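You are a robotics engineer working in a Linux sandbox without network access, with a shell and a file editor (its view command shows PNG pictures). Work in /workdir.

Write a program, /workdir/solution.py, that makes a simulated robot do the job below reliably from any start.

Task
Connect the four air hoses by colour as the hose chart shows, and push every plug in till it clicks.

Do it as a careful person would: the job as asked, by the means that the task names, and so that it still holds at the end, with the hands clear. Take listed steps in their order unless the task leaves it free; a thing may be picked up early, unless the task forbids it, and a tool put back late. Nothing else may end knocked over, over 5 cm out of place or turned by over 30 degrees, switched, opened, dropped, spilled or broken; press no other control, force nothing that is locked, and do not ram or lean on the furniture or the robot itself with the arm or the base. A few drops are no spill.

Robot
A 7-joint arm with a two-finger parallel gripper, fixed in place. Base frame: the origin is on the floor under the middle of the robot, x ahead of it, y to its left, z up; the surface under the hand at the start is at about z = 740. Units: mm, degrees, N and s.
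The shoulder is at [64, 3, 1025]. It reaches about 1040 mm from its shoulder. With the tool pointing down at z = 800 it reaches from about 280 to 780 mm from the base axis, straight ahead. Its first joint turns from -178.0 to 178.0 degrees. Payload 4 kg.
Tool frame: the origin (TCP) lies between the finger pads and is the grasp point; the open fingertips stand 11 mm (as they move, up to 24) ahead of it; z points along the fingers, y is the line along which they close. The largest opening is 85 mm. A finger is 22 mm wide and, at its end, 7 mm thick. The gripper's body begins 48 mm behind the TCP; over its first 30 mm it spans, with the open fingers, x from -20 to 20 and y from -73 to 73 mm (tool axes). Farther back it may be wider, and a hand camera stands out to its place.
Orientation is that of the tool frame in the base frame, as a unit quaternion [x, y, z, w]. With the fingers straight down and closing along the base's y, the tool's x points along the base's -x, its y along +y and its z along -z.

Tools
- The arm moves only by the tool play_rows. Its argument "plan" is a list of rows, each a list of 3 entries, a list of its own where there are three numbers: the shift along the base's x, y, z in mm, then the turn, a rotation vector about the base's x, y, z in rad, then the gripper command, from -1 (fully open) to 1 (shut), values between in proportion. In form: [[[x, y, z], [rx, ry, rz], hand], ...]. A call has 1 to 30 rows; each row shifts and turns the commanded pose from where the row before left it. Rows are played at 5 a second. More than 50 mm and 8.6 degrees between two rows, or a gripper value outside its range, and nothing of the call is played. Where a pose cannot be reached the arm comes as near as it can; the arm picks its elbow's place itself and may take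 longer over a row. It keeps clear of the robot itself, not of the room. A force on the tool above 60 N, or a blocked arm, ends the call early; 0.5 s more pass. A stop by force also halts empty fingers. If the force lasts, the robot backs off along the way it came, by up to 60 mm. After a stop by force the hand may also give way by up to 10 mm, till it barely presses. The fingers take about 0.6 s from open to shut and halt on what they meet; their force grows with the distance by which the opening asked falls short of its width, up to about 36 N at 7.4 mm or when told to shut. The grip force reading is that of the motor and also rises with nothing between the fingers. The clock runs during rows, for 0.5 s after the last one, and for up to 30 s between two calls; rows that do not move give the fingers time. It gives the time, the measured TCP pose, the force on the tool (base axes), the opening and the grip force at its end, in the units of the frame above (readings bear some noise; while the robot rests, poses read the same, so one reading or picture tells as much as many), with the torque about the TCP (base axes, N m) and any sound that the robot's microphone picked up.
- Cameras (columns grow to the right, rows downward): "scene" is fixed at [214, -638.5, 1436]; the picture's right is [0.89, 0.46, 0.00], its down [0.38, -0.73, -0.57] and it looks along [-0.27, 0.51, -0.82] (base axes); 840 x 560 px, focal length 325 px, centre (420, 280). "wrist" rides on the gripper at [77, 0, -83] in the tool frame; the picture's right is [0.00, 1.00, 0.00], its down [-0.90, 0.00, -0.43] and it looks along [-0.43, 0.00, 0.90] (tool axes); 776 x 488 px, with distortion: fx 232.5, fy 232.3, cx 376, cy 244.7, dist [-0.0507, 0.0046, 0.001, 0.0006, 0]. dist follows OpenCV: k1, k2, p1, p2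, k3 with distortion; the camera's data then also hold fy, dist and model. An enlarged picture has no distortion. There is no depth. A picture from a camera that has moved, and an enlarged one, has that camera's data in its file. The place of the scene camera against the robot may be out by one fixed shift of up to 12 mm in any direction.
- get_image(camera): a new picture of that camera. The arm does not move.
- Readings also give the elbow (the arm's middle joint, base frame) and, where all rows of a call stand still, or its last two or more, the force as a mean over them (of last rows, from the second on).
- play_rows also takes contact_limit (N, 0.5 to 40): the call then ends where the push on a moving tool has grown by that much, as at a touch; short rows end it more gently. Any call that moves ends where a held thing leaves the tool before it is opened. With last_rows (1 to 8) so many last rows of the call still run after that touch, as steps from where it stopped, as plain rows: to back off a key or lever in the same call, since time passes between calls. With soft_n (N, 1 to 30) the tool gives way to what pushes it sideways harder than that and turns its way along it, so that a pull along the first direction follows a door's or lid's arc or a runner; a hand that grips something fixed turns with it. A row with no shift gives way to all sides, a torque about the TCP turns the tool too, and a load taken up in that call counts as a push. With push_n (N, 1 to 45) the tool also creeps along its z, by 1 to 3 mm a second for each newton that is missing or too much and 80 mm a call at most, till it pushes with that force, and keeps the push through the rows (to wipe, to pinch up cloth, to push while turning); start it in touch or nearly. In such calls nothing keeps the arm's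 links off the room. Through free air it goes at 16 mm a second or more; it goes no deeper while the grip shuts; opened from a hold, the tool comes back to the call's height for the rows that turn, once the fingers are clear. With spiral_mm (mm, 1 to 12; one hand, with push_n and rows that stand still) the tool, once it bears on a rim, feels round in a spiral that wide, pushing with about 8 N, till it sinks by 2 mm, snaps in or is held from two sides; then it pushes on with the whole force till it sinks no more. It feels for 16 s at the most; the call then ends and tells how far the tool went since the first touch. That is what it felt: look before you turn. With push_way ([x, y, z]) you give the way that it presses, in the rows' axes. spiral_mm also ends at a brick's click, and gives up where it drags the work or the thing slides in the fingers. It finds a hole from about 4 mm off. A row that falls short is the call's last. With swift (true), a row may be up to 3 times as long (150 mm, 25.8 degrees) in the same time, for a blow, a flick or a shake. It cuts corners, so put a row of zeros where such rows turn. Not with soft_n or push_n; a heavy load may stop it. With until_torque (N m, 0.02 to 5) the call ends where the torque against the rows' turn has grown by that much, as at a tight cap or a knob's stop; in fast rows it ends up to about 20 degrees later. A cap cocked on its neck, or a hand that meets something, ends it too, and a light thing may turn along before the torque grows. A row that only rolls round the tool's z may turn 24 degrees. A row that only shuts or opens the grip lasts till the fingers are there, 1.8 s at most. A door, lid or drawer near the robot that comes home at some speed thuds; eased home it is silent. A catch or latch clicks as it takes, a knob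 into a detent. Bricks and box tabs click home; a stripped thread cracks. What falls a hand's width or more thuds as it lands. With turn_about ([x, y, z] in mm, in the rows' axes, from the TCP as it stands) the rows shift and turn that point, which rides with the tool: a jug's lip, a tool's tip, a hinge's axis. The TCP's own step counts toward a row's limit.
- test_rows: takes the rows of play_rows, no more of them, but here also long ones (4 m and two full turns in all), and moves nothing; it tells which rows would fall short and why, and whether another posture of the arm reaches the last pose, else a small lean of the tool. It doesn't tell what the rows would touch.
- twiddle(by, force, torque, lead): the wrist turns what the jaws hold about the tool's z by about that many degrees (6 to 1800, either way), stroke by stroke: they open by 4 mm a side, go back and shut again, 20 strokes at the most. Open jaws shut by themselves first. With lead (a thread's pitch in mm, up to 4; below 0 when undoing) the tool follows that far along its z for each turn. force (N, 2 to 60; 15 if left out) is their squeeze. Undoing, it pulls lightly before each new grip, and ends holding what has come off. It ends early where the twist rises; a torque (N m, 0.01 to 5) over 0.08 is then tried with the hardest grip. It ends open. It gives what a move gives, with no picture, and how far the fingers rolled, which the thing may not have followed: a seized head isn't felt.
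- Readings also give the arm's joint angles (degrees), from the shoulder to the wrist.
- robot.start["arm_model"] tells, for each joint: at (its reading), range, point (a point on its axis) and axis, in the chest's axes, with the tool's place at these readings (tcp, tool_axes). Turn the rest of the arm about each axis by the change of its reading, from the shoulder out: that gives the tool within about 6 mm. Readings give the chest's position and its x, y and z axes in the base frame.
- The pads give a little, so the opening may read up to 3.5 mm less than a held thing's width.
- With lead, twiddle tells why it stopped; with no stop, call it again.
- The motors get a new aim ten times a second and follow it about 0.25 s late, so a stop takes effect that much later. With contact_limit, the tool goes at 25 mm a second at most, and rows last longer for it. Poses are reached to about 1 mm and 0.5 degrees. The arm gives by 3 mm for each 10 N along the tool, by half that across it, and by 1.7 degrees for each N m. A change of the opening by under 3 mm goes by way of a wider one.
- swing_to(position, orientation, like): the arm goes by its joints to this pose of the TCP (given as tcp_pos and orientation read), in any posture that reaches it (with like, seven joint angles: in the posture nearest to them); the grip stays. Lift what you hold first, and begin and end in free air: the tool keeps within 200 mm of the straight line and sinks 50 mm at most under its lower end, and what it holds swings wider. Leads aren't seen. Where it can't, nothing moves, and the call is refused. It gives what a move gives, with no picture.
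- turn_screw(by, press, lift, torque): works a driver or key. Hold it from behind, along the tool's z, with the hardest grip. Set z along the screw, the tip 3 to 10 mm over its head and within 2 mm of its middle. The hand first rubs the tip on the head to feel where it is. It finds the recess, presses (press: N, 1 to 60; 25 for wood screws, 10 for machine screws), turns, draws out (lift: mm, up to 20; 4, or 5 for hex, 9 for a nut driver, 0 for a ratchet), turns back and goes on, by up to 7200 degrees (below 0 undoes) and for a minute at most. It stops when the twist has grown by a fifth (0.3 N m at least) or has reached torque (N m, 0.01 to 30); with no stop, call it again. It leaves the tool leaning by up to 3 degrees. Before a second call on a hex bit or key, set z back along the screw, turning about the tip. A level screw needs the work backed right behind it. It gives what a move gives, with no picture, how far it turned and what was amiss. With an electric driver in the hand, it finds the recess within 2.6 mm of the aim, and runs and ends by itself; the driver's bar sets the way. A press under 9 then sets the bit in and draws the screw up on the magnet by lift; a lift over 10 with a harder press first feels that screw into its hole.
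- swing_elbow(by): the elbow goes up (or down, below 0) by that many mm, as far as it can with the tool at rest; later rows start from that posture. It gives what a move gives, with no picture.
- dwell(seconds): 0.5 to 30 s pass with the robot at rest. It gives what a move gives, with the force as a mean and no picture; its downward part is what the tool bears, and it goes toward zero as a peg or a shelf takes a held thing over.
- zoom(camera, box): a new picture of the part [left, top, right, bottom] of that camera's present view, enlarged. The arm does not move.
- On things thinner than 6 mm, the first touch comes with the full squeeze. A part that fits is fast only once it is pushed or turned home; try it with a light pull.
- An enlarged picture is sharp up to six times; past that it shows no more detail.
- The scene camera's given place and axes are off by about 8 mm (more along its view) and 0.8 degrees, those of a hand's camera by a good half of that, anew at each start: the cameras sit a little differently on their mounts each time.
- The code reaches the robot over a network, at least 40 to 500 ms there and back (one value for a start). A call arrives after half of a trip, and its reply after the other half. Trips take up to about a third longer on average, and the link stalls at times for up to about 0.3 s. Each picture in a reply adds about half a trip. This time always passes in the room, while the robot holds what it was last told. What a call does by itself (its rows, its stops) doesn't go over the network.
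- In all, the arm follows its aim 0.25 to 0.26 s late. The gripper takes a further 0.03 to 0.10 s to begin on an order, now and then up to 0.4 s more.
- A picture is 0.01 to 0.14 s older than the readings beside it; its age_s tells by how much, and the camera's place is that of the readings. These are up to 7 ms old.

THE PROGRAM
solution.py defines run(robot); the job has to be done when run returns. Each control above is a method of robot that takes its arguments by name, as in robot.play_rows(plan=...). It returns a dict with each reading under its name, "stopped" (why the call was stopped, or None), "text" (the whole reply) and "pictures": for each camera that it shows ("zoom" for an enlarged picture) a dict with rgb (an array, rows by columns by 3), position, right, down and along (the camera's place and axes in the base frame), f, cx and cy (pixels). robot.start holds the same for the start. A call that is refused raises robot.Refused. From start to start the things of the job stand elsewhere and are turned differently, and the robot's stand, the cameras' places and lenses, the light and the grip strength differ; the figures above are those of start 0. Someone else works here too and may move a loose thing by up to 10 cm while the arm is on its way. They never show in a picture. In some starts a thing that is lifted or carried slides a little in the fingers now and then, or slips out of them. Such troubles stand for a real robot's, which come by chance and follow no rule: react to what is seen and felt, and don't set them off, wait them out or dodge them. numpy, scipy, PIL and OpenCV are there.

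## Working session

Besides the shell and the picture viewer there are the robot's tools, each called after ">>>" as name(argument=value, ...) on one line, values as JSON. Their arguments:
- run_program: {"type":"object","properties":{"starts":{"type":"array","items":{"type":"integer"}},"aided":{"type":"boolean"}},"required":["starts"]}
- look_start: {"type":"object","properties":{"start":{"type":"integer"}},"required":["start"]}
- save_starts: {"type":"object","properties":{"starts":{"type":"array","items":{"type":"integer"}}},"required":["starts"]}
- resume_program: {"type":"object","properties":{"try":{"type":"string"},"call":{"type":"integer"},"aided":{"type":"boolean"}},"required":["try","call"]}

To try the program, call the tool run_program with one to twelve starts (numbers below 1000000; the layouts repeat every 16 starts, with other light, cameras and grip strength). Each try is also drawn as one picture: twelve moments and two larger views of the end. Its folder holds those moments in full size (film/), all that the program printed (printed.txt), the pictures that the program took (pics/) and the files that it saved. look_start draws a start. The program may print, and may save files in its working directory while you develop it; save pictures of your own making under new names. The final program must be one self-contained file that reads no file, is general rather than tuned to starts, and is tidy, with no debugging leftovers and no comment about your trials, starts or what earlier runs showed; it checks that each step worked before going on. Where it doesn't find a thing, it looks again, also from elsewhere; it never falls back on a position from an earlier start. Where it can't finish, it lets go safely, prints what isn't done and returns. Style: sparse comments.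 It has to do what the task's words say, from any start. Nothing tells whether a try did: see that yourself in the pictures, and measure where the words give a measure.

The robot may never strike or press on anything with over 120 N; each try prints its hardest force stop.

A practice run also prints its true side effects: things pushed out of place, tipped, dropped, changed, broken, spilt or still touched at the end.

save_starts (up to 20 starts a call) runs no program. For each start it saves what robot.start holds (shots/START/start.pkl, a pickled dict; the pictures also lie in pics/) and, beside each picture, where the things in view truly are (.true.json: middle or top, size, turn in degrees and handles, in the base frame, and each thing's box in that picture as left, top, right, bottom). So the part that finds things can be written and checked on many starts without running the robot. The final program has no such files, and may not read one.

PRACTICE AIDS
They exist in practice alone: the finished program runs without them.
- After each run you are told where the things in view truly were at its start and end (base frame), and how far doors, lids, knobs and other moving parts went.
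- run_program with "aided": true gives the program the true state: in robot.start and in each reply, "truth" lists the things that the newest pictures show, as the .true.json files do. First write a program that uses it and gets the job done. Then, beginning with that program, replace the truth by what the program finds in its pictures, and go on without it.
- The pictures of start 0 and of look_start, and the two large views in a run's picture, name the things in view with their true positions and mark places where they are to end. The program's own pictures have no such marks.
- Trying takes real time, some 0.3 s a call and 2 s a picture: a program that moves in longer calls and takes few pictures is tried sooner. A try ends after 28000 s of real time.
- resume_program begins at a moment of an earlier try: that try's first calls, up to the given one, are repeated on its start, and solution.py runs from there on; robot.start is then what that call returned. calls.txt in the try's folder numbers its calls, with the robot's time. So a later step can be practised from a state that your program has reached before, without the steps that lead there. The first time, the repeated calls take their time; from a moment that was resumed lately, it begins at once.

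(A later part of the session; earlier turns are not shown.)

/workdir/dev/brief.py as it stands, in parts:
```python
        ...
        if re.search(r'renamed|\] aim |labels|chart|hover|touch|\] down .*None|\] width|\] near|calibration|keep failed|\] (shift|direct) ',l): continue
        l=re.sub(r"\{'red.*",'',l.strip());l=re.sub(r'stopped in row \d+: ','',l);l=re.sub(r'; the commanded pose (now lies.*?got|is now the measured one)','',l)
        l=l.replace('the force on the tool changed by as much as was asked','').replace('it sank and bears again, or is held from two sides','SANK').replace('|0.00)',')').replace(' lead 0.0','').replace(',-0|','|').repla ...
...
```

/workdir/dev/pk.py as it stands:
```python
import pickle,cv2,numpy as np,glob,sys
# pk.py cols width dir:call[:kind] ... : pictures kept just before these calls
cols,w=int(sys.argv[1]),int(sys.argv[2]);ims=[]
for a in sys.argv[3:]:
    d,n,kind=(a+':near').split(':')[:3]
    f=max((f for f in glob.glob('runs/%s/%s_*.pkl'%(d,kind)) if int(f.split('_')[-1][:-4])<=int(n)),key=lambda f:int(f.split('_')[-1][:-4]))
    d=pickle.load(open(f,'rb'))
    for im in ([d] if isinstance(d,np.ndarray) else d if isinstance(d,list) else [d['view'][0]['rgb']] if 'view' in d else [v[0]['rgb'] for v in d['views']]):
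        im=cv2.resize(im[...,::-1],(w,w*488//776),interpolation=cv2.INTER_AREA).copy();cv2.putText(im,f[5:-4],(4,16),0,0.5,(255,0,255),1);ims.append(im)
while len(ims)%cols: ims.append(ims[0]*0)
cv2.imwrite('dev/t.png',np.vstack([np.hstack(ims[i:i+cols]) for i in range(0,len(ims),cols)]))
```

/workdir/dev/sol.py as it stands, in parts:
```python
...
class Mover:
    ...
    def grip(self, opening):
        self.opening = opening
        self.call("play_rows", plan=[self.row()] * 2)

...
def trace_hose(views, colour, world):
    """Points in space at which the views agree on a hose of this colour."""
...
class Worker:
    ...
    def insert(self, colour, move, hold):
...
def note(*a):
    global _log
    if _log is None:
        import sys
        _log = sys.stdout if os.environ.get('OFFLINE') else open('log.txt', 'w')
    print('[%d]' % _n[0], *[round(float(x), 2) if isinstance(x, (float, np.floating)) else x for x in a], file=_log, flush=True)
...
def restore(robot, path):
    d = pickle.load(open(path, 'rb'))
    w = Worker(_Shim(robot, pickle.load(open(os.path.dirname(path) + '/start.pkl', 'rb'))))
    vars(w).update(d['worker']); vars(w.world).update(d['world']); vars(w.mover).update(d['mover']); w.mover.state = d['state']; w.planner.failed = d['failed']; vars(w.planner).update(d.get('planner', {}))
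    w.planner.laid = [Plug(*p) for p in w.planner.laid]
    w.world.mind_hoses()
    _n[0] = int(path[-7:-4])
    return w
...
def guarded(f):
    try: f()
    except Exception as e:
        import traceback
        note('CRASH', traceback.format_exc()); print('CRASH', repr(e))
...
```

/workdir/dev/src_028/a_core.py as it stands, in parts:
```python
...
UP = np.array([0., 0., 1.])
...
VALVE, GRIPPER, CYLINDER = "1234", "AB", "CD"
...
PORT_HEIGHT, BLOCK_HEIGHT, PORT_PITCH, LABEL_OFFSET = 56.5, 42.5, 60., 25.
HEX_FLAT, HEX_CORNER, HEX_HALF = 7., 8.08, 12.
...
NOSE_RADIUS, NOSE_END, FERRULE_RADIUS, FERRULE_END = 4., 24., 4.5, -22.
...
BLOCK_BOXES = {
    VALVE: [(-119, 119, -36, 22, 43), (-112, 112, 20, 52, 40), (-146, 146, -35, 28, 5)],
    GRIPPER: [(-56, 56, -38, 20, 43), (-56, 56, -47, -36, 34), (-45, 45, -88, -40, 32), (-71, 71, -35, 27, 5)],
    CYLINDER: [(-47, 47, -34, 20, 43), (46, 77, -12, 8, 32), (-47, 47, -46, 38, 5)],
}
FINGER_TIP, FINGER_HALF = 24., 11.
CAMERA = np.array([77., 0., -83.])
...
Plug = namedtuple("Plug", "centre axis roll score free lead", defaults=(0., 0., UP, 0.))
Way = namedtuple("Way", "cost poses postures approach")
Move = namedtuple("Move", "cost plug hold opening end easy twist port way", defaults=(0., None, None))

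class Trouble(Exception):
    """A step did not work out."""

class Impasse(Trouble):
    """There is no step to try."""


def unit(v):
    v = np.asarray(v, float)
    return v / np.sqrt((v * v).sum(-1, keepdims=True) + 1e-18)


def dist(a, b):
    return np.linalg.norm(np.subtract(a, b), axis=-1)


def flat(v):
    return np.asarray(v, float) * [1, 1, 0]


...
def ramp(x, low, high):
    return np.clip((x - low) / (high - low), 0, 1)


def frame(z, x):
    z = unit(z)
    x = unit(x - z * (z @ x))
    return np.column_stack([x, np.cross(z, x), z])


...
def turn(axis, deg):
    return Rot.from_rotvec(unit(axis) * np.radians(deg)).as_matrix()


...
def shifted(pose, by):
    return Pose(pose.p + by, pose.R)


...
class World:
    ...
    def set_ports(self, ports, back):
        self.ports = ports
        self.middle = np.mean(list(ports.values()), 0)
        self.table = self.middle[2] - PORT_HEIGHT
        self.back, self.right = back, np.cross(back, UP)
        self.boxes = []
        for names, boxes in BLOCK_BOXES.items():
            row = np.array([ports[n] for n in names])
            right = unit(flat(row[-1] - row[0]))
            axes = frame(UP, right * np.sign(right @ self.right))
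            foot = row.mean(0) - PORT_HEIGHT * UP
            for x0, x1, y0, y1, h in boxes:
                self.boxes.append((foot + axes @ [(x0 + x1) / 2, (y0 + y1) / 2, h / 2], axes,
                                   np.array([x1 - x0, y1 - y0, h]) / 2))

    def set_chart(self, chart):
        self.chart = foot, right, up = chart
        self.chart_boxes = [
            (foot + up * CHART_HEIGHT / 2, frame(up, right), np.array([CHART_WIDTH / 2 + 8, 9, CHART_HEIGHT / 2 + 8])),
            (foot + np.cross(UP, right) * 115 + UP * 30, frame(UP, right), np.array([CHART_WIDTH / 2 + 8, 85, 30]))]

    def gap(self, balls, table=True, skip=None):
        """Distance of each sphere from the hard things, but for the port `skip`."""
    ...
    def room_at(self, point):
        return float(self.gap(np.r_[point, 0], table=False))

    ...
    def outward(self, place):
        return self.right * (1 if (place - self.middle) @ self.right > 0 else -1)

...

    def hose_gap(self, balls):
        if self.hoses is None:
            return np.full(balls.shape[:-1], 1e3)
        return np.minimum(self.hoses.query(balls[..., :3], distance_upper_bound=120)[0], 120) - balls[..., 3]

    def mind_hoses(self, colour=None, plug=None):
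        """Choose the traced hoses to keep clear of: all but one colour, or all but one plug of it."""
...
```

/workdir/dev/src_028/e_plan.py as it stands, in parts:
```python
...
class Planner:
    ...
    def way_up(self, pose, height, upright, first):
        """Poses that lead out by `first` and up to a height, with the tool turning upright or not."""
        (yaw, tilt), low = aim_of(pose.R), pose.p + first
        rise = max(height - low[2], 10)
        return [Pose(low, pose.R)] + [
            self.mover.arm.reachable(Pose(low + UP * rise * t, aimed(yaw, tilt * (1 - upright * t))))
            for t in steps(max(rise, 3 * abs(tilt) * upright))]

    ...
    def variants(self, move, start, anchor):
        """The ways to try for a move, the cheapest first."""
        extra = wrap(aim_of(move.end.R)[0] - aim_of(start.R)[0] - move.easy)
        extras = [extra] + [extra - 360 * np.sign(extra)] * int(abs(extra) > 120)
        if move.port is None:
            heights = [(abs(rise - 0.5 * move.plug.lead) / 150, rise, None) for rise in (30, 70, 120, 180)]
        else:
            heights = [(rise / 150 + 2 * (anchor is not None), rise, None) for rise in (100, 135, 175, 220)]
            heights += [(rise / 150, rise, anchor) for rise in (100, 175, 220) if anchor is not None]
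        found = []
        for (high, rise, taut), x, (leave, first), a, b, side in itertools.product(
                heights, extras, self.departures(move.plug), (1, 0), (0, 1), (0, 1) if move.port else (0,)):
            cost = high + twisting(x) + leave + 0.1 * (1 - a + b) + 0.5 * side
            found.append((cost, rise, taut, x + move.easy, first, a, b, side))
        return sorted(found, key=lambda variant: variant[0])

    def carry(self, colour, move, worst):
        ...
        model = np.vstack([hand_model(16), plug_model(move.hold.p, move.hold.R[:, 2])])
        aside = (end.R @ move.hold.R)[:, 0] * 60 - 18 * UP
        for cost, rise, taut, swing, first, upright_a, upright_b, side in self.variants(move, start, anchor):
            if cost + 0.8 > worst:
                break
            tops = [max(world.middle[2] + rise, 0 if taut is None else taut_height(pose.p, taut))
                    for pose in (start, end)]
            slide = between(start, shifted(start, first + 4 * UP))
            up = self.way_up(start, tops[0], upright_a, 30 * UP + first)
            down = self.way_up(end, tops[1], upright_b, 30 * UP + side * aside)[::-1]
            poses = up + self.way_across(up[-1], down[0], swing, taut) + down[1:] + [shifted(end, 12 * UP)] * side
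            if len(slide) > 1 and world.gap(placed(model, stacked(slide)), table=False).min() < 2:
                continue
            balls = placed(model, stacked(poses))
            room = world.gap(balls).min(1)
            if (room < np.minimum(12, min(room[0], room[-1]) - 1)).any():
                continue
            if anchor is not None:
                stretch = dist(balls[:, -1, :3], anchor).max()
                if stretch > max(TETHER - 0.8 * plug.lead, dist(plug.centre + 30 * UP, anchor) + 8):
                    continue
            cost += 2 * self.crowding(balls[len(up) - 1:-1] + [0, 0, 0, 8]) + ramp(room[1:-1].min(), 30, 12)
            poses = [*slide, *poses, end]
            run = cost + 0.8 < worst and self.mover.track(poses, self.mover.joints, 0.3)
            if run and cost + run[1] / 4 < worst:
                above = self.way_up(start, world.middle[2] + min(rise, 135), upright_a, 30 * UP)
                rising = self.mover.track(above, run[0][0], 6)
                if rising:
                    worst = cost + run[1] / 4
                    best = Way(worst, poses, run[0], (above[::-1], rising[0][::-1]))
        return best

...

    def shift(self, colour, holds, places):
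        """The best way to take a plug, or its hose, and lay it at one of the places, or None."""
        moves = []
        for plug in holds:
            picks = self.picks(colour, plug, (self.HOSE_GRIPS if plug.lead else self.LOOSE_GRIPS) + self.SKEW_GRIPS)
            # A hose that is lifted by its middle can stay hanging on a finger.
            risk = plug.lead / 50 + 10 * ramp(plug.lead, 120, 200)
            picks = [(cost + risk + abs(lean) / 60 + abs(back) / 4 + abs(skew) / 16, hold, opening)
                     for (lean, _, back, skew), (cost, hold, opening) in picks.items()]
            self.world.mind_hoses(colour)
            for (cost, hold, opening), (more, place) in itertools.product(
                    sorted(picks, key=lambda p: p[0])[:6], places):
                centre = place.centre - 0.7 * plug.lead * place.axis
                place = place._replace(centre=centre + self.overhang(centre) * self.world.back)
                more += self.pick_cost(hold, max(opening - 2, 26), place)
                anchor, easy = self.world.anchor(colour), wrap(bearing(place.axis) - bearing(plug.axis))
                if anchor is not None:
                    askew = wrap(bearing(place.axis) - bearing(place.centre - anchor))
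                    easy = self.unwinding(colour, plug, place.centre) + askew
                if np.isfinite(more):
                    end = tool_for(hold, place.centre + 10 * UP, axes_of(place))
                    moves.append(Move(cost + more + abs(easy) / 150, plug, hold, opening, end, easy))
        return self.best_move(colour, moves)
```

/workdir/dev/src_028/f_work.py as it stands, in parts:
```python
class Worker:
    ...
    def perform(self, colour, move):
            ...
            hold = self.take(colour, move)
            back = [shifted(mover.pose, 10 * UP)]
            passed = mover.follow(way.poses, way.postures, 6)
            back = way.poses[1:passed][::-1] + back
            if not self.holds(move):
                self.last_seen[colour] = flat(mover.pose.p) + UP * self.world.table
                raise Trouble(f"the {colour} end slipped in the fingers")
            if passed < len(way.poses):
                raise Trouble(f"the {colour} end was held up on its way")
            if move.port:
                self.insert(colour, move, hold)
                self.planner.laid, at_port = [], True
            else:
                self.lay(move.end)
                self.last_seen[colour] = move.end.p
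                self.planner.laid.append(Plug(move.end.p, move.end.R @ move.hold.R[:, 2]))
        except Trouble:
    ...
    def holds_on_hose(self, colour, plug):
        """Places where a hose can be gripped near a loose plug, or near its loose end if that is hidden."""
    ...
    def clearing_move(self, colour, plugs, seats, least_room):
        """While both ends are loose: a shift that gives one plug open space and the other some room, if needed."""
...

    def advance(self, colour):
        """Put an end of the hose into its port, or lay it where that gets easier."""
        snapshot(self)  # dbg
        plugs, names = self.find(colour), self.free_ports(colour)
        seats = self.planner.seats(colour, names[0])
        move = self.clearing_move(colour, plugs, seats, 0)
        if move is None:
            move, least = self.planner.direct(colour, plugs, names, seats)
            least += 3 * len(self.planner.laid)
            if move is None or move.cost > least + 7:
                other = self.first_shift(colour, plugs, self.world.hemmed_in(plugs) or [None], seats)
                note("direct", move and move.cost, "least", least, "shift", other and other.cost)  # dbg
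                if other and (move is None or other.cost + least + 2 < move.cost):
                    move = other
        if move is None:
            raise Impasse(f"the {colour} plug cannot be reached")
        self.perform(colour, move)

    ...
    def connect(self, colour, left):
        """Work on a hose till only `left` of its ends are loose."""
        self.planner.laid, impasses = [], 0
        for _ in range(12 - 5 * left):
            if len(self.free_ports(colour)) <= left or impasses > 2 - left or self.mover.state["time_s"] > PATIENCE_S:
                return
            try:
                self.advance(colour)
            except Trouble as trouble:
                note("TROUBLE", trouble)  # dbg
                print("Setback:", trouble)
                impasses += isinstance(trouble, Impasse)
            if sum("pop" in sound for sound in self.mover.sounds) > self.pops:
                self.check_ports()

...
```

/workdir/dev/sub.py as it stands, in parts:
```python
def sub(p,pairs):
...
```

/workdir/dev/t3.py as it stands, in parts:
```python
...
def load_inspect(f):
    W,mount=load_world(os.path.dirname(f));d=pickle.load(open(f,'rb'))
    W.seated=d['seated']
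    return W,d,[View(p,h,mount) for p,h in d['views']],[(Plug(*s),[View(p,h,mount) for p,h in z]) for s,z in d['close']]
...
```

View /workdir/dev/t.png

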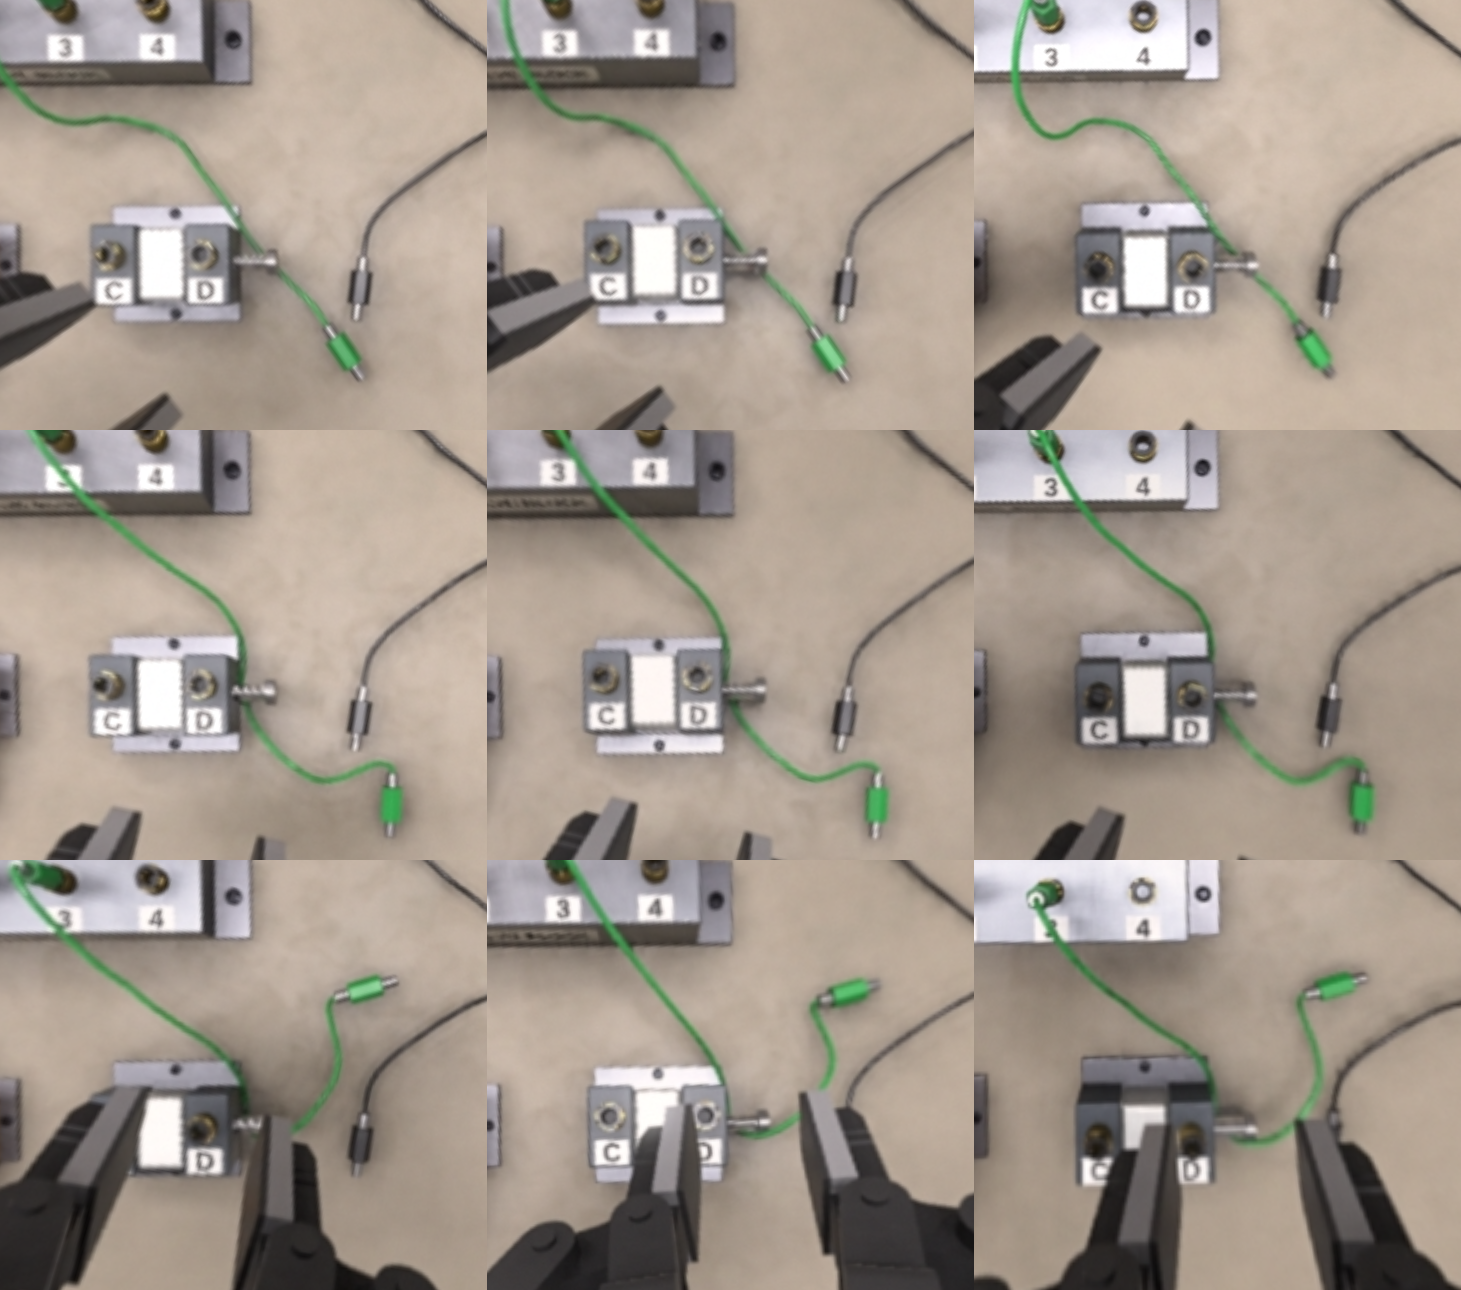

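```bash
cd /workdir && cat dev/t3.py | head -40; for s in 113 119 133 128; do python3 dev/brief.py runs/031_start$s | grep -E "==|held up" -A1| grep -v '^--' | cut -c1-150; done; cat > dev/t18.py <<'EOF'
import sys; sys.path.insert(0,'/workdir/dev')
from t3 import *
import re
for f in sorted(glob.glob('runs/0[23][81]_start*/inspect_*.pkl'),key=lambda f:(f.split('/')[1],int(f.split('_')[-1][:-4]))):
    n=int(f.split('_')[-1][:-4])
    if n>1000: continue
    d=pickle.load(open(f,'rb'))
    c=d['colour']
    if c not in('green','black') or c not in d['seated'].values(): continue
    W,d,views,close=load_inspect(f)
    p=trace_hose(views,c,W)
    q=np.column_stack([(p-W.ports['D'])@W.right,(p-W.ports['D'])@W.back,p[:,2]-W.table])
    m=(q[:,0]>14)&(q[:,0]<50)&(abs(q[:,1]+2)<28)&(q[:,2]<24)
    if m.sum(): print(f,c,m.sum(),q[m].min(0).round(),q[m].max(0).round(),flush=True)
EOF
timeout 560 python3 dev/t18.py
```

```text
import os,sys,glob,pickle,time
os.environ['OFFLINE']='1'
sys.path.insert(0,'/workdir/dev')
import sol
from sol import *
def load_world(d):
    w=pickle.load(open(glob.glob(d+'/world_*.pkl')[0],'rb'))
    W=World(np.array([64,3,1025.]));W.set_ports(w['ports'],w['back']);W.set_chart(w['chart'])
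    return W,w['mount']
if __name__=='__main__':
  for d in sys.argv[1:]:
    W,mount=load_world(d)
    for f in sorted(glob.glob(d+'/side_*.pkl')):
        o,P=pickle.load(open(f,'rb'))
        V={k:View(p,h,mount) for k,(p,h) in o.items()}
        for c in P:
            t=time.time();sp=plug_spots(V['wide'],c,W,c=='black');t=time.time()-t
            print(d[-8:],c,'spots',[(round(float(s.score),2),round(float(dist(P[c],s.centre).min()),1)) for s in sp[:6]],'%.1fs'%t)
            for s in sp[:4]:
                if dist(P[c],s.centre).min()>10: continue
                t=time.time()
                p0=Patch(V[c+'0'],s.centre,c);p1=Patch(V[c+'1'],s.centre,c)
                sol.VERBOSE=False
                a=fit_plug([p0],s._replace(centre=s.centre-UP*0.7))
                a2=fit_plug([p0],a._replace(axis=-a.axis),1,either_way=False)
                b=fit_plug([p0,p1],a,1.,4.,3.,False)
                T=P[c][dist(P[c],s.centre).argmin()]
                print('   one',a.centre+a.axis-T,'%.1f r%.0f s%.2f/%.2f'%(bearing(a.axis),a.roll%60,a.score,a2.score),' two',b.centre+b.axis-T,'%.1f p%.1f r%.0f s%.2f'%(bearing(b.axis),np.degrees(b.axis[2]),b.roll%60,b.score),'%.1fs'%(time.time()-t))
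def draw(view,plugs,centre=None,half=35,step=0.2):
    c=plugs[0].centre if centre is None else centre
    ax=frame(c-view.pos,view.axes[:,0]);rg=dist(c,view.pos)
    im=view.cut(grid(c,ax[:,0],-ax[:,1],half,half,step)).copy()
    def L(p):
        q=(p-view.pos)@ax;return tuple(((q[:2]*rg/q[2]+half)/step).round().astype(int).tolist())
    for p,col in zip(plugs,[(255,255,0),(255,0,255),(0,255,255)]):
        s=unit(np.cross(p.axis,p.free));u=np.cross(s,p.axis)
        C=[np.cos(np.radians(p.roll+60*k))*s+np.sin(np.radians(p.roll+60*k))*u for k in range(7)]
        si=unit(view.pos-p.centre)
        for k in range(6):
            if (C[k]+C[k+1])@si>0:
== runs/031_start113
[44] P blue - 3.78 15/-1 from (-69,-123,7|-17|0.73) to (-261,-100,17|-15) ~3 ~2 ~4 ! blue end was held up on its way
[74] P blue - 6.3 15/1 from (-68,-118,7|-26|0.78) to (-261,-60,17|15) ~4 ! blue end was held up on its way
[103] P blue - 5.26 30/-1 from (-70,-117,7|-37|0.73) to (-181,-220,17|-45)
[274] P green - 17.13 -26/-1 from (197,-54,7|-145|0.72) to (359,60,17|-135) ~3 ~2 ! green end was held up on its way
[302] P green - 15.25 -25/-1 from (204,-55,7|-127|0.77) to (359,60,17|-135)
== runs/031_start119
[90] P red - 5.05 26/1 from (-74,-218,7|-27|0.78) to (-181,-140,17|-15) ~3 ~2 ! red end was held up on its way
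[119] P red - 3.97 30/-1 from (-75,-223,7|-18|0.74) to (-181,-140,17|-15)
== runs/031_start133
[72] P red - 0.62 0/1 from (-122,-111,7|-23|0.73) to (-181,-60,17|0)
[721] P black - 11.68 0/1 lead 132.0 from (237,-53,78|136,3) to (319,-133,17|-30) ~3 ~4 ! black end was held up on its way
[748] P black - 5.27 0/-1 from (206,-68,7|-100|0.64) to (359,-220,17|-60)
== runs/031_start128
[46] P blue - 0.86 0/1 from (-116,-98,7|23|0.77) to (-182,-101,17|15) ~1 ~0 ~1 ~1 ~2 ~1 ! blue end was held up on its way
[108] P red 2 1.42 55/1 from (-173,-160,7|1|0.77) to (60,-1,91|-55) OK
[385] stopped the held thing left the tool [-0.1 1. -0.9] 0.0 ! blue end was held up on its way
[398] P blue C 4.35 45/1 from (-173,-27,7|150|0.73) to (148,-161,91|-165) OK
runs/028_start116/inspect_281.pkl green 7 [ 43. -26.  18.] [ 50. -24.  22.]
runs/028_start120/inspect_540.pkl black 2 [38. 18. 20.] [40. 21. 22.]
runs/028_start124/inspect_192.pkl green 10 [38. 13.  2.] [44. 26.  2.]
runs/028_start140/inspect_180.pkl green 10 [45. 15.  2.] [49. 25.  4.]
runs/031_start115/inspect_269.pkl green 1 [49.  7. 22.] [49.  7. 22.]
runs/031_start115/inspect_448.pkl black 2 [ 44. -30.   6.] [ 46. -29.   8.]
runs/031_start143/inspect_476.pkl green 53 [ 15. -15.   2.] [49. 26. 16.]
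runs/031_start143/inspect_505.pkl green 42 [ 17. -29.   2.] [33. 26.  8.]
runs/031_start143/inspect_534.pkl green 47 [ 17. -30.   2.] [34. 25. 20.]
runs/031_start143/inspect_566.pkl green 17 [15.  8.  2.] [21. 24. 16.]
runs/031_start143/inspect_594.pkl green 20 [17.  9.  4.] [21. 25. 18.]
runs/031_start143/inspect_625.pkl green 27 [14.  8.  2.] [21. 26. 20.]
runs/031_start143/inspect_912.pkl green 19 [17.  8.  8.] [23. 25. 22.]
runs/031_start143/inspect_943.pkl green 16 [ 16. -13.   8.] [22. 26. 22.]
runs/031_start143/inspect_974.pkl green 25 [ 14. -14.   2.] [32. 26. 22.]
runs/031_start143/inspect_995.pkl green 28 [ 14. -14.   4.] [31. 26. 22.]
runs/031_start156/inspect_209.pkl green 5 [37. 19.  2.] [40. 26.  2.]
```

```bash
cd /workdir && t(){ echo == $1; sed -n "$2p" runs/$1/trace.txt | grep -vE "zoom|get_image|swing_to" | sed -E "s/\{'plan': ([0-9]+)[^}]*\}/\1/; s/\[[- 0-9]+\] \{/{/; s/play_rows //; s/'mean force.*//; s/: 'the force.*//; s/stopped in //" | cut -d' ' -f1,3- | cut -c1-100; }; t 031_start128 50,62; t 031_start143 336,348; t 031_start113 50,58;  t 031_start119 96,104; python3 dev/pk.py 4 380 031_start128:60 031_start143:345 031_start113:56 031_start119:102
```

```text
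== 031_start128
51 1 84.5 [516.1, -184.2, 795.5] [-0.4, -0.3, -0.3] 28.3 {}
53 1 86.1 [516.3, -183.4, 779.2] [0.4, -0.5, 0.5] 28.3 {}
54 5 87.7 [516.5, -183.9, 765.4] [0.0, 0.4, 0.2] 28.3 {}
55 2 89.0 [516.5, -183.9, 765.4] [-0.2, -0.5, -0.9] 15.9 {
56 4 93.5 [539.2, -160.9, 827.0] [0.8, 0.2, 0.8] 15.9 {}
57 3 97.7 [560.7, -135.1, 778.1] [-0.3, 0.2, 0.4] 15.9 {'row 3'
58 1 98.8 [560.6, -135.2, 778.1] [-0.2, -0.1, 0.2] 15.9 {'row 1'
59 1 99.9 [560.7, -135.2, 778.1] [0.3, 0.8, -0.1] 15.9 {'row 1'
60 1 101.0 [560.7, -135.2, 778.1] [-0.7, 0.1, 0.6] 15.9 {'row 1'
61 1 102.1 [560.7, -135.2, 778.1] [1.5, 0.9, 0.5] 15.9 {'row 1'
62 1 103.2 [560.6, -135.3, 778.1] [-0.7, -0.1, 0.1] 15.9 {'row 1'
== 031_start143
336 5 759.2 [219.2, -525.8, 765.4] [0.9, -0.2, 1.2] 27.6 {}
337 2 760.7 [218.9, -525.4, 765.2] [-0.1, 0.1, 0.5] 15.9 {
338 4 765.4 [191.5, -537.0, 823.2] [0.0, 0.0, -0.5] 15.9 {}
339 4 771.0 [104.8, -565.3, 808.3] [-0.6, -0.3, 0.5] 15.9 {}
340 1 773.5 [100.8, -568.0, 779.6] [-0.4, -0.5, 0.5] 15.9 {'row 1'
341 1 774.9 [101.3, -568.0, 779.6] [0.5, 0.4, 0.3] 15.9 {'row 1'
342 1 776.3 [101.0, -567.6, 779.8] [0.2, -0.4, 0.8] 15.9 {'row 1'
343 1 777.8 [101.8, -568.6, 779.5] [0.1, 0.3, 1.5] 15.9 {'row 1'
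344 1 779.2 [101.6, -568.1, 779.7] [0.1, 0.5, 0.3] 15.9 {'row 1'
345 1 780.6 [101.4, -568.0, 779.8] [0.0, 0.3, 0.9] 15.9 {'row 1'
346 4 785.9 [160.7, -546.1, 826.3] [-0.1, -0.2, 0.5] 15.9 {}
347 4 791.4 [214.2, -524.8, 775.2] [-0.1, 0.1, -0.3] 15.9 {}
348 6 793.8 [219.8, -526.3, 765.3] [0.4, -0.7, 0.5] 15.9 {'row 6'
== 031_start113
50 1 84.1 [435.6, -378.2, 797.4] [-0.5, 0.4, -0.8] 42.7 {}
52 1 85.5 [435.4, -377.9, 781.5] [0.3, 0.4, 0.1] 42.2 {}
53 5 87.1 [436.5, -377.1, 767.6] [-0.2, 0.1, 0.2] 42.6 {}
54 2 88.4 [439.1, -383.4, 772.4] [4.4, -7.8, 4.8] 15.6 {
55 4 89.5 [440.7, -383.3, 773.2] [1.8, -0.7, 1.9] 15.0 {'row 1'
56 4 90.7 [442.4, -380.1, 773.6] [0.8, -0.2, 1.9] 14.4 {'row 1'
57 4 91.7 [442.4, -378.3, 773.6] [0.2, 2.6, 2.7] 14.4 {'row 1'
58 1 92.7 [439.1, -384.3, 781.8] [-0.8, 0.6, -0.7] 14.4 {}
== 031_start119
96 1 134.1 [407.4, -120.7, 797.8] [0.3, -1.0, -0.4] 42.4 {}
98 1 135.5 [408.9, -119.7, 780.8] [0.1, 0.7, 0.0] 42.4 {}
99 5 137.1 [407.0, -119.3, 767.5] [-0.3, 0.1, 0.3] 42.4 {}
100 2 138.5 [408.6, -115.4, 770.0] [0.8, 7.2, 6.3] 16.6 {
101 4 139.5 [409.9, -114.9, 771.5] [1.3, 1.9, 2.3] 15.4 {'row 1'
102 1 140.7 [409.7, -114.5, 775.4] [1.1, 1.5, -0.9] 14.5 {'row 1'
103 1 141.5 [409.8, -114.6, 779.8] [3.8, 4.1, -1.7] 14.5 {}
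104 6 142.5 [409.9, -114.6, 780.0] [1.3, 1.0, -0.1] 14.5 {'row 2'
```

View /workdir/dev/t.png

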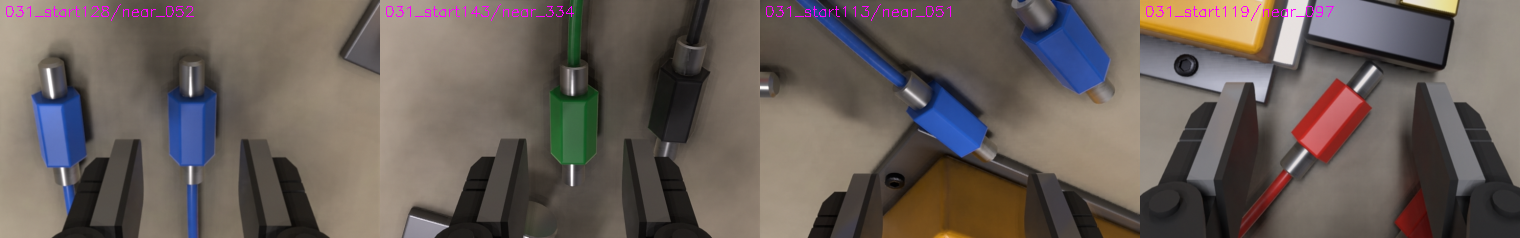

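```bash
cd /workdir && cat > /tmp/e3.py <<'EOF'
import sys; sys.path.insert(0,'/workdir/dev')
from sub import sub
sub('/workdir/src/a_core.py',[
('''FINGER_TIP, FINGER_HALF =''','''UNDER_ROD = (43, 68, -18, 14, 24)
FINGER_TIP, FINGER_HALF ='''),
('''"cost plug hold opening end easy twist port way", defaults=(0., None, None))''','''"cost plug hold opening end easy twist port way low", defaults=(0., None, None, False))'''),
('''class Impasse(Trouble):
''','''class HeldUp(Trouble):
    """Something held back a hose that was being carried."""


class Impasse(Trouble):
'''),
(('''        self.boxes = []
        for names, boxes in BLOCK''','''    def set_chart'''),
'''        self.boxes = [self.box_at(names, *box) for names, boxes in BLOCK_BOXES.items() for box in boxes]

    def box_at(self, names, x0, x1, y0, y1, height):
        row = np.array([self.ports[n] for n in names])
        right = unit(flat(row[-1] - row[0]))
        axes = frame(UP, right * np.sign(right @ self.right))
        centre = row.mean(0) + axes @ [(x0 + x1) / 2, (y0 + y1) / 2, height / 2 - PORT_HEIGHT]
        return centre, axes, np.array([x1 - x0, y1 - y0, height]) / 2

'''),
('''    def hose_gap(self, balls):
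''','''    def under_rod(self, colour):
        """Whether a hose runs under the cylinder's rod, where it would catch when lifted."""
        centre, axes, half = self.box_at(CYLINDER, *UNDER_ROD)
        return (abs((self.traces[colour] - centre) @ axes) < half).all(1).sum() >= 3

    def hose_gap(self, balls):
'''),
])
sub('/workdir/src/e_plan.py',[
('''        if move.port is None:
            heights = [(abs''','''        if move.low:
            heights = [(0, 10, None), (1.5, 22, None), (4, 45, None)]
        elif move.port is None:
            heights = [(abs'''),
('''            up = self.way_up(start, tops[0], upright_a, 30 * UP + first)
            down = self.way_up(end, tops[1], upright_b, 30 * UP + side * aside)[::-1]
''','''            if move.low:
                up, down = [shifted(start, flat(first) + rise * UP)], [shifted(end, (rise - 10) * UP)]
            else:
                up = self.way_up(start, tops[0], upright_a, 30 * UP + first)
                down = self.way_up(end, tops[1], upright_b, 30 * UP + side * aside)[::-1]
'''),
('''world.middle[2] + min(rise, 135), upright_a''','''world.middle[2] + np.clip(rise, 30, 135), upright_a'''),
('''    def shift(self, colour, holds, places):
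        """The best way to take a plug, or its hose, and lay it at one of the places, or None."""
''','''    def far_places(self, colour, plug):
        """(cost, plug) of places beside the blocks at which a hose lies straight from its anchor."""
        world, places = self.world, []
        world.mind_hoses(colour)
        anchor, out = world.anchor(colour), world.outward(plug.centre)
        for onward, far, askew in itertools.product(np.arange(-0.9, 0.4, 0.15), (320, 290, 260), (0, -35, 35)):
            way = unit(out + onward * world.back)
            place = Plug(flat(anchor) + far * way + UP * (world.table + HEX_FLAT), turn(UP, askew) @ way)
            around = np.array([[*(place.centre + s * place.axis), 0] for s in (-30, 0, 30)])
            cost = 6 * abs(onward) + (320 - far) / 12 + abs(askew) / 35 + 3 * ramp(world.hose_gap(around).min(), 40, 10)
            cost += sum(4 * ramp(dist(place.centre, tried.centre), 90, 40) for tried in self.laid)
            if world.gap(around, table=False).min() > 25:
                places.append((cost, place))
        return places

    def shift(self, colour, holds, places, low=False):
        """The best way to take a plug, or its hose, and lay it at one of the places, or None.

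        With `low` it is drawn there just above the table.
        """
'''),
('''            picks = [(cost + risk + abs(lean) / 60 + abs(back) / 4 + abs(skew) / 16, hold, opening)
''','''            # In a skewed grip the plug swings round as the fingers close.
            swing = 2.5 + 8 * (not plug.lead and self.world.room_at(plug.centre) < NOSE_END + 6)
            picks = [(cost + risk + abs(lean) / 60 + abs(back) / 4 + swing * bool(skew), hold, opening)
'''),
('''plug, hold, opening, end, easy))
        return self.best_move''','''plug, hold, opening, end, easy, low=low))
        return self.best_move'''),
])
sub('/workdir/src/f_work.py',[
('''raise Trouble(f"the {colour} end was held up on its way")''','''raise HeldUp(f"the {colour} end was held up on its way")'''),
('''    def advance(self, colour):
''','''    def freeing_move(self, colour, plugs):
        """With one end plugged in: a shift that draws the hose out from under what it has caught on."""
        plug = plugs[0] if plugs else None
        move = plug and self.planner.shift(colour, plugs, self.planner.far_places(colour, plug), True)
        holds = [] if move and move.cost < 12 else self.holds_on_hose(colour, plug)
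        other = holds and self.planner.shift(colour, holds, self.planner.far_places(colour, holds[0]), True)
        note("FREE", move and move.cost, "drag", other and other.cost)  # dbg
        return min(filter(None, (move, other)), key=lambda m: m.cost, default=None)

    def advance(self, colour, caught):
'''),
('''        move = self.clearing_move(colour, plugs, seats, 0)
        if move is None:
            move, least''','''        if len(names) == 1 and (caught or len(self.planner.laid) < 3 and self.world.under_rod(colour)):
            move = self.freeing_move(colour, plugs)
        else:
            move = self.clearing_move(colour, plugs, seats, 0)
        if move is None:
            move, least'''),
('''        self.planner.laid, impasses = [], 0
''','''        self.planner.laid, impasses, hold_ups = [], 0, 0
'''),
('''            try:
                self.advance(colour)
''','''            caught, hold_ups = divmod(hold_ups, 2)
            try:
                self.advance(colour, caught)
'''),
('''                impasses += isinstance(trouble, Impasse)
''','''                impasses += isinstance(trouble, Impasse)
                hold_ups += isinstance(trouble, HeldUp)
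'''),
])
EOF
python3 /tmp/e3.py && ls runs/031_start143/snap_* | tr '\n' ' ' | sed 's/runs\/031_start143\///g'; cat dev/t5.py; cat > /tmp/r.py <<'EOF'
def run(robot):
    def f():
        w = restore(robot, '/workdir/runs/031_start143/snap_582.pkl')
        w.connect('green', 0)
    guarded(f)
EOF
python3 dev/build.py dev /tmp/r.py
```

```text
snap_034.pkl snap_046.pkl snap_074.pkl snap_1016.pkl snap_102.pkl snap_1044.pkl snap_1074.pkl snap_1102.pkl snap_1131.pkl snap_1160.pkl snap_1191.pkl snap_1220.pkl snap_1328.pkl snap_1357.pkl snap_1385.pkl snap_1413.pkl snap_1444.pkl snap_1473.pkl snap_1501.pkl snap_1533.pkl snap_1562.pkl snap_158.pkl snap_1592.pkl snap_1623.pkl snap_1653.pkl snap_185.pkl snap_228.pkl snap_264.pkl snap_294.pkl snap_317.pkl snap_352.pkl snap_380.pkl snap_412.pkl snap_465.pkl snap_493.pkl snap_522.pkl snap_554.pkl snap_582.pkl snap_613.pkl snap_634.pkl snap_673.pkl snap_701.pkl snap_738.pkl snap_768.pkl snap_805.pkl snap_834.pkl snap_899.pkl snap_931.pkl snap_962.pkl snap_983.pkl import sys; sys.path.insert(0,'/workdir/dev')
from t3 import *
for f in sys.argv[1:]:
    t=time.time();w,c,plugs=offline(f);t1=time.time()
    print(f,c,[tell(w.world,p) for p in plugs],list(w.world.seated),'%.1fs'%(t1-t))
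    plugs=plugs[:len(w.free_ports(c))]
    w.last_seen[c]=plugs[0].centre if plugs else w.world.middle
    w.find=lambda c:plugs;w.mover.picture=lambda:None;w.trace_more=lambda p:0
    def perform(colour,move):
        note("PLAN", colour, move.port, "cost", move.cost, "lean", round(np.degrees(np.arcsin(move.hold.R[2, 2]))), "flip", int(np.sign(move.hold.R[0, 2])), "lead", move.plug.lead, "from", tell(w.world, move.plug), "to", tell(w.world, Plug(move.end.p + move.end.R @ move.hold.p, (move.end.R @ move.hold.R)[:, 0 if move.port else 2])), "easy", round(move.easy), "top", round(max(q.p[2] for q in move.way.poses) - w.world.middle[2]))
    w.perform=perform;sol.snapshot=lambda w:0
    try: w.advance(c)
    except Trouble as e: print('T',e)
    print('   %.1fs'%(time.time()-t1))
```

```bash
cd /workdir && wc -l src/*.py && cat /tmp/r.py && cat dev/t5.py
```

```text
   424 src/a_core.py
   269 src/b_move.py
   349 src/c_survey.py
   298 src/d_sight.py
   371 src/e_plan.py
   528 src/f_work.py
  2239 total
def run(robot):
    def f():
        w = restore(robot, '/workdir/runs/031_start143/snap_582.pkl')
        w.connect('green', 0)
    guarded(f)
import sys; sys.path.insert(0,'/workdir/dev')
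from t3 import *
for f in sys.argv[1:]:
    t=time.time();w,c,plugs=offline(f);t1=time.time()
    print(f,c,[tell(w.world,p) for p in plugs],list(w.world.seated),'%.1fs'%(t1-t))
    plugs=plugs[:len(w.free_ports(c))]
    w.last_seen[c]=plugs[0].centre if plugs else w.world.middle
    w.find=lambda c:plugs;w.mover.picture=lambda:None;w.trace_more=lambda p:0
    def perform(colour,move):
        note("PLAN", colour, move.port, "cost", move.cost, "lean", round(np.degrees(np.arcsin(move.hold.R[2, 2]))), "flip", int(np.sign(move.hold.R[0, 2])), "lead", move.plug.lead, "from", tell(w.world, move.plug), "to", tell(w.world, Plug(move.end.p + move.end.R @ move.hold.p, (move.end.R @ move.hold.R)[:, 0 if move.port else 2])), "easy", round(move.easy), "top", round(max(q.p[2] for q in move.way.poses) - w.world.middle[2]))
    w.perform=perform;sol.snapshot=lambda w:0
    try: w.advance(c)
    except Trouble as e: print('T',e)
    print('   %.1fs'%(time.time()-t1))
```

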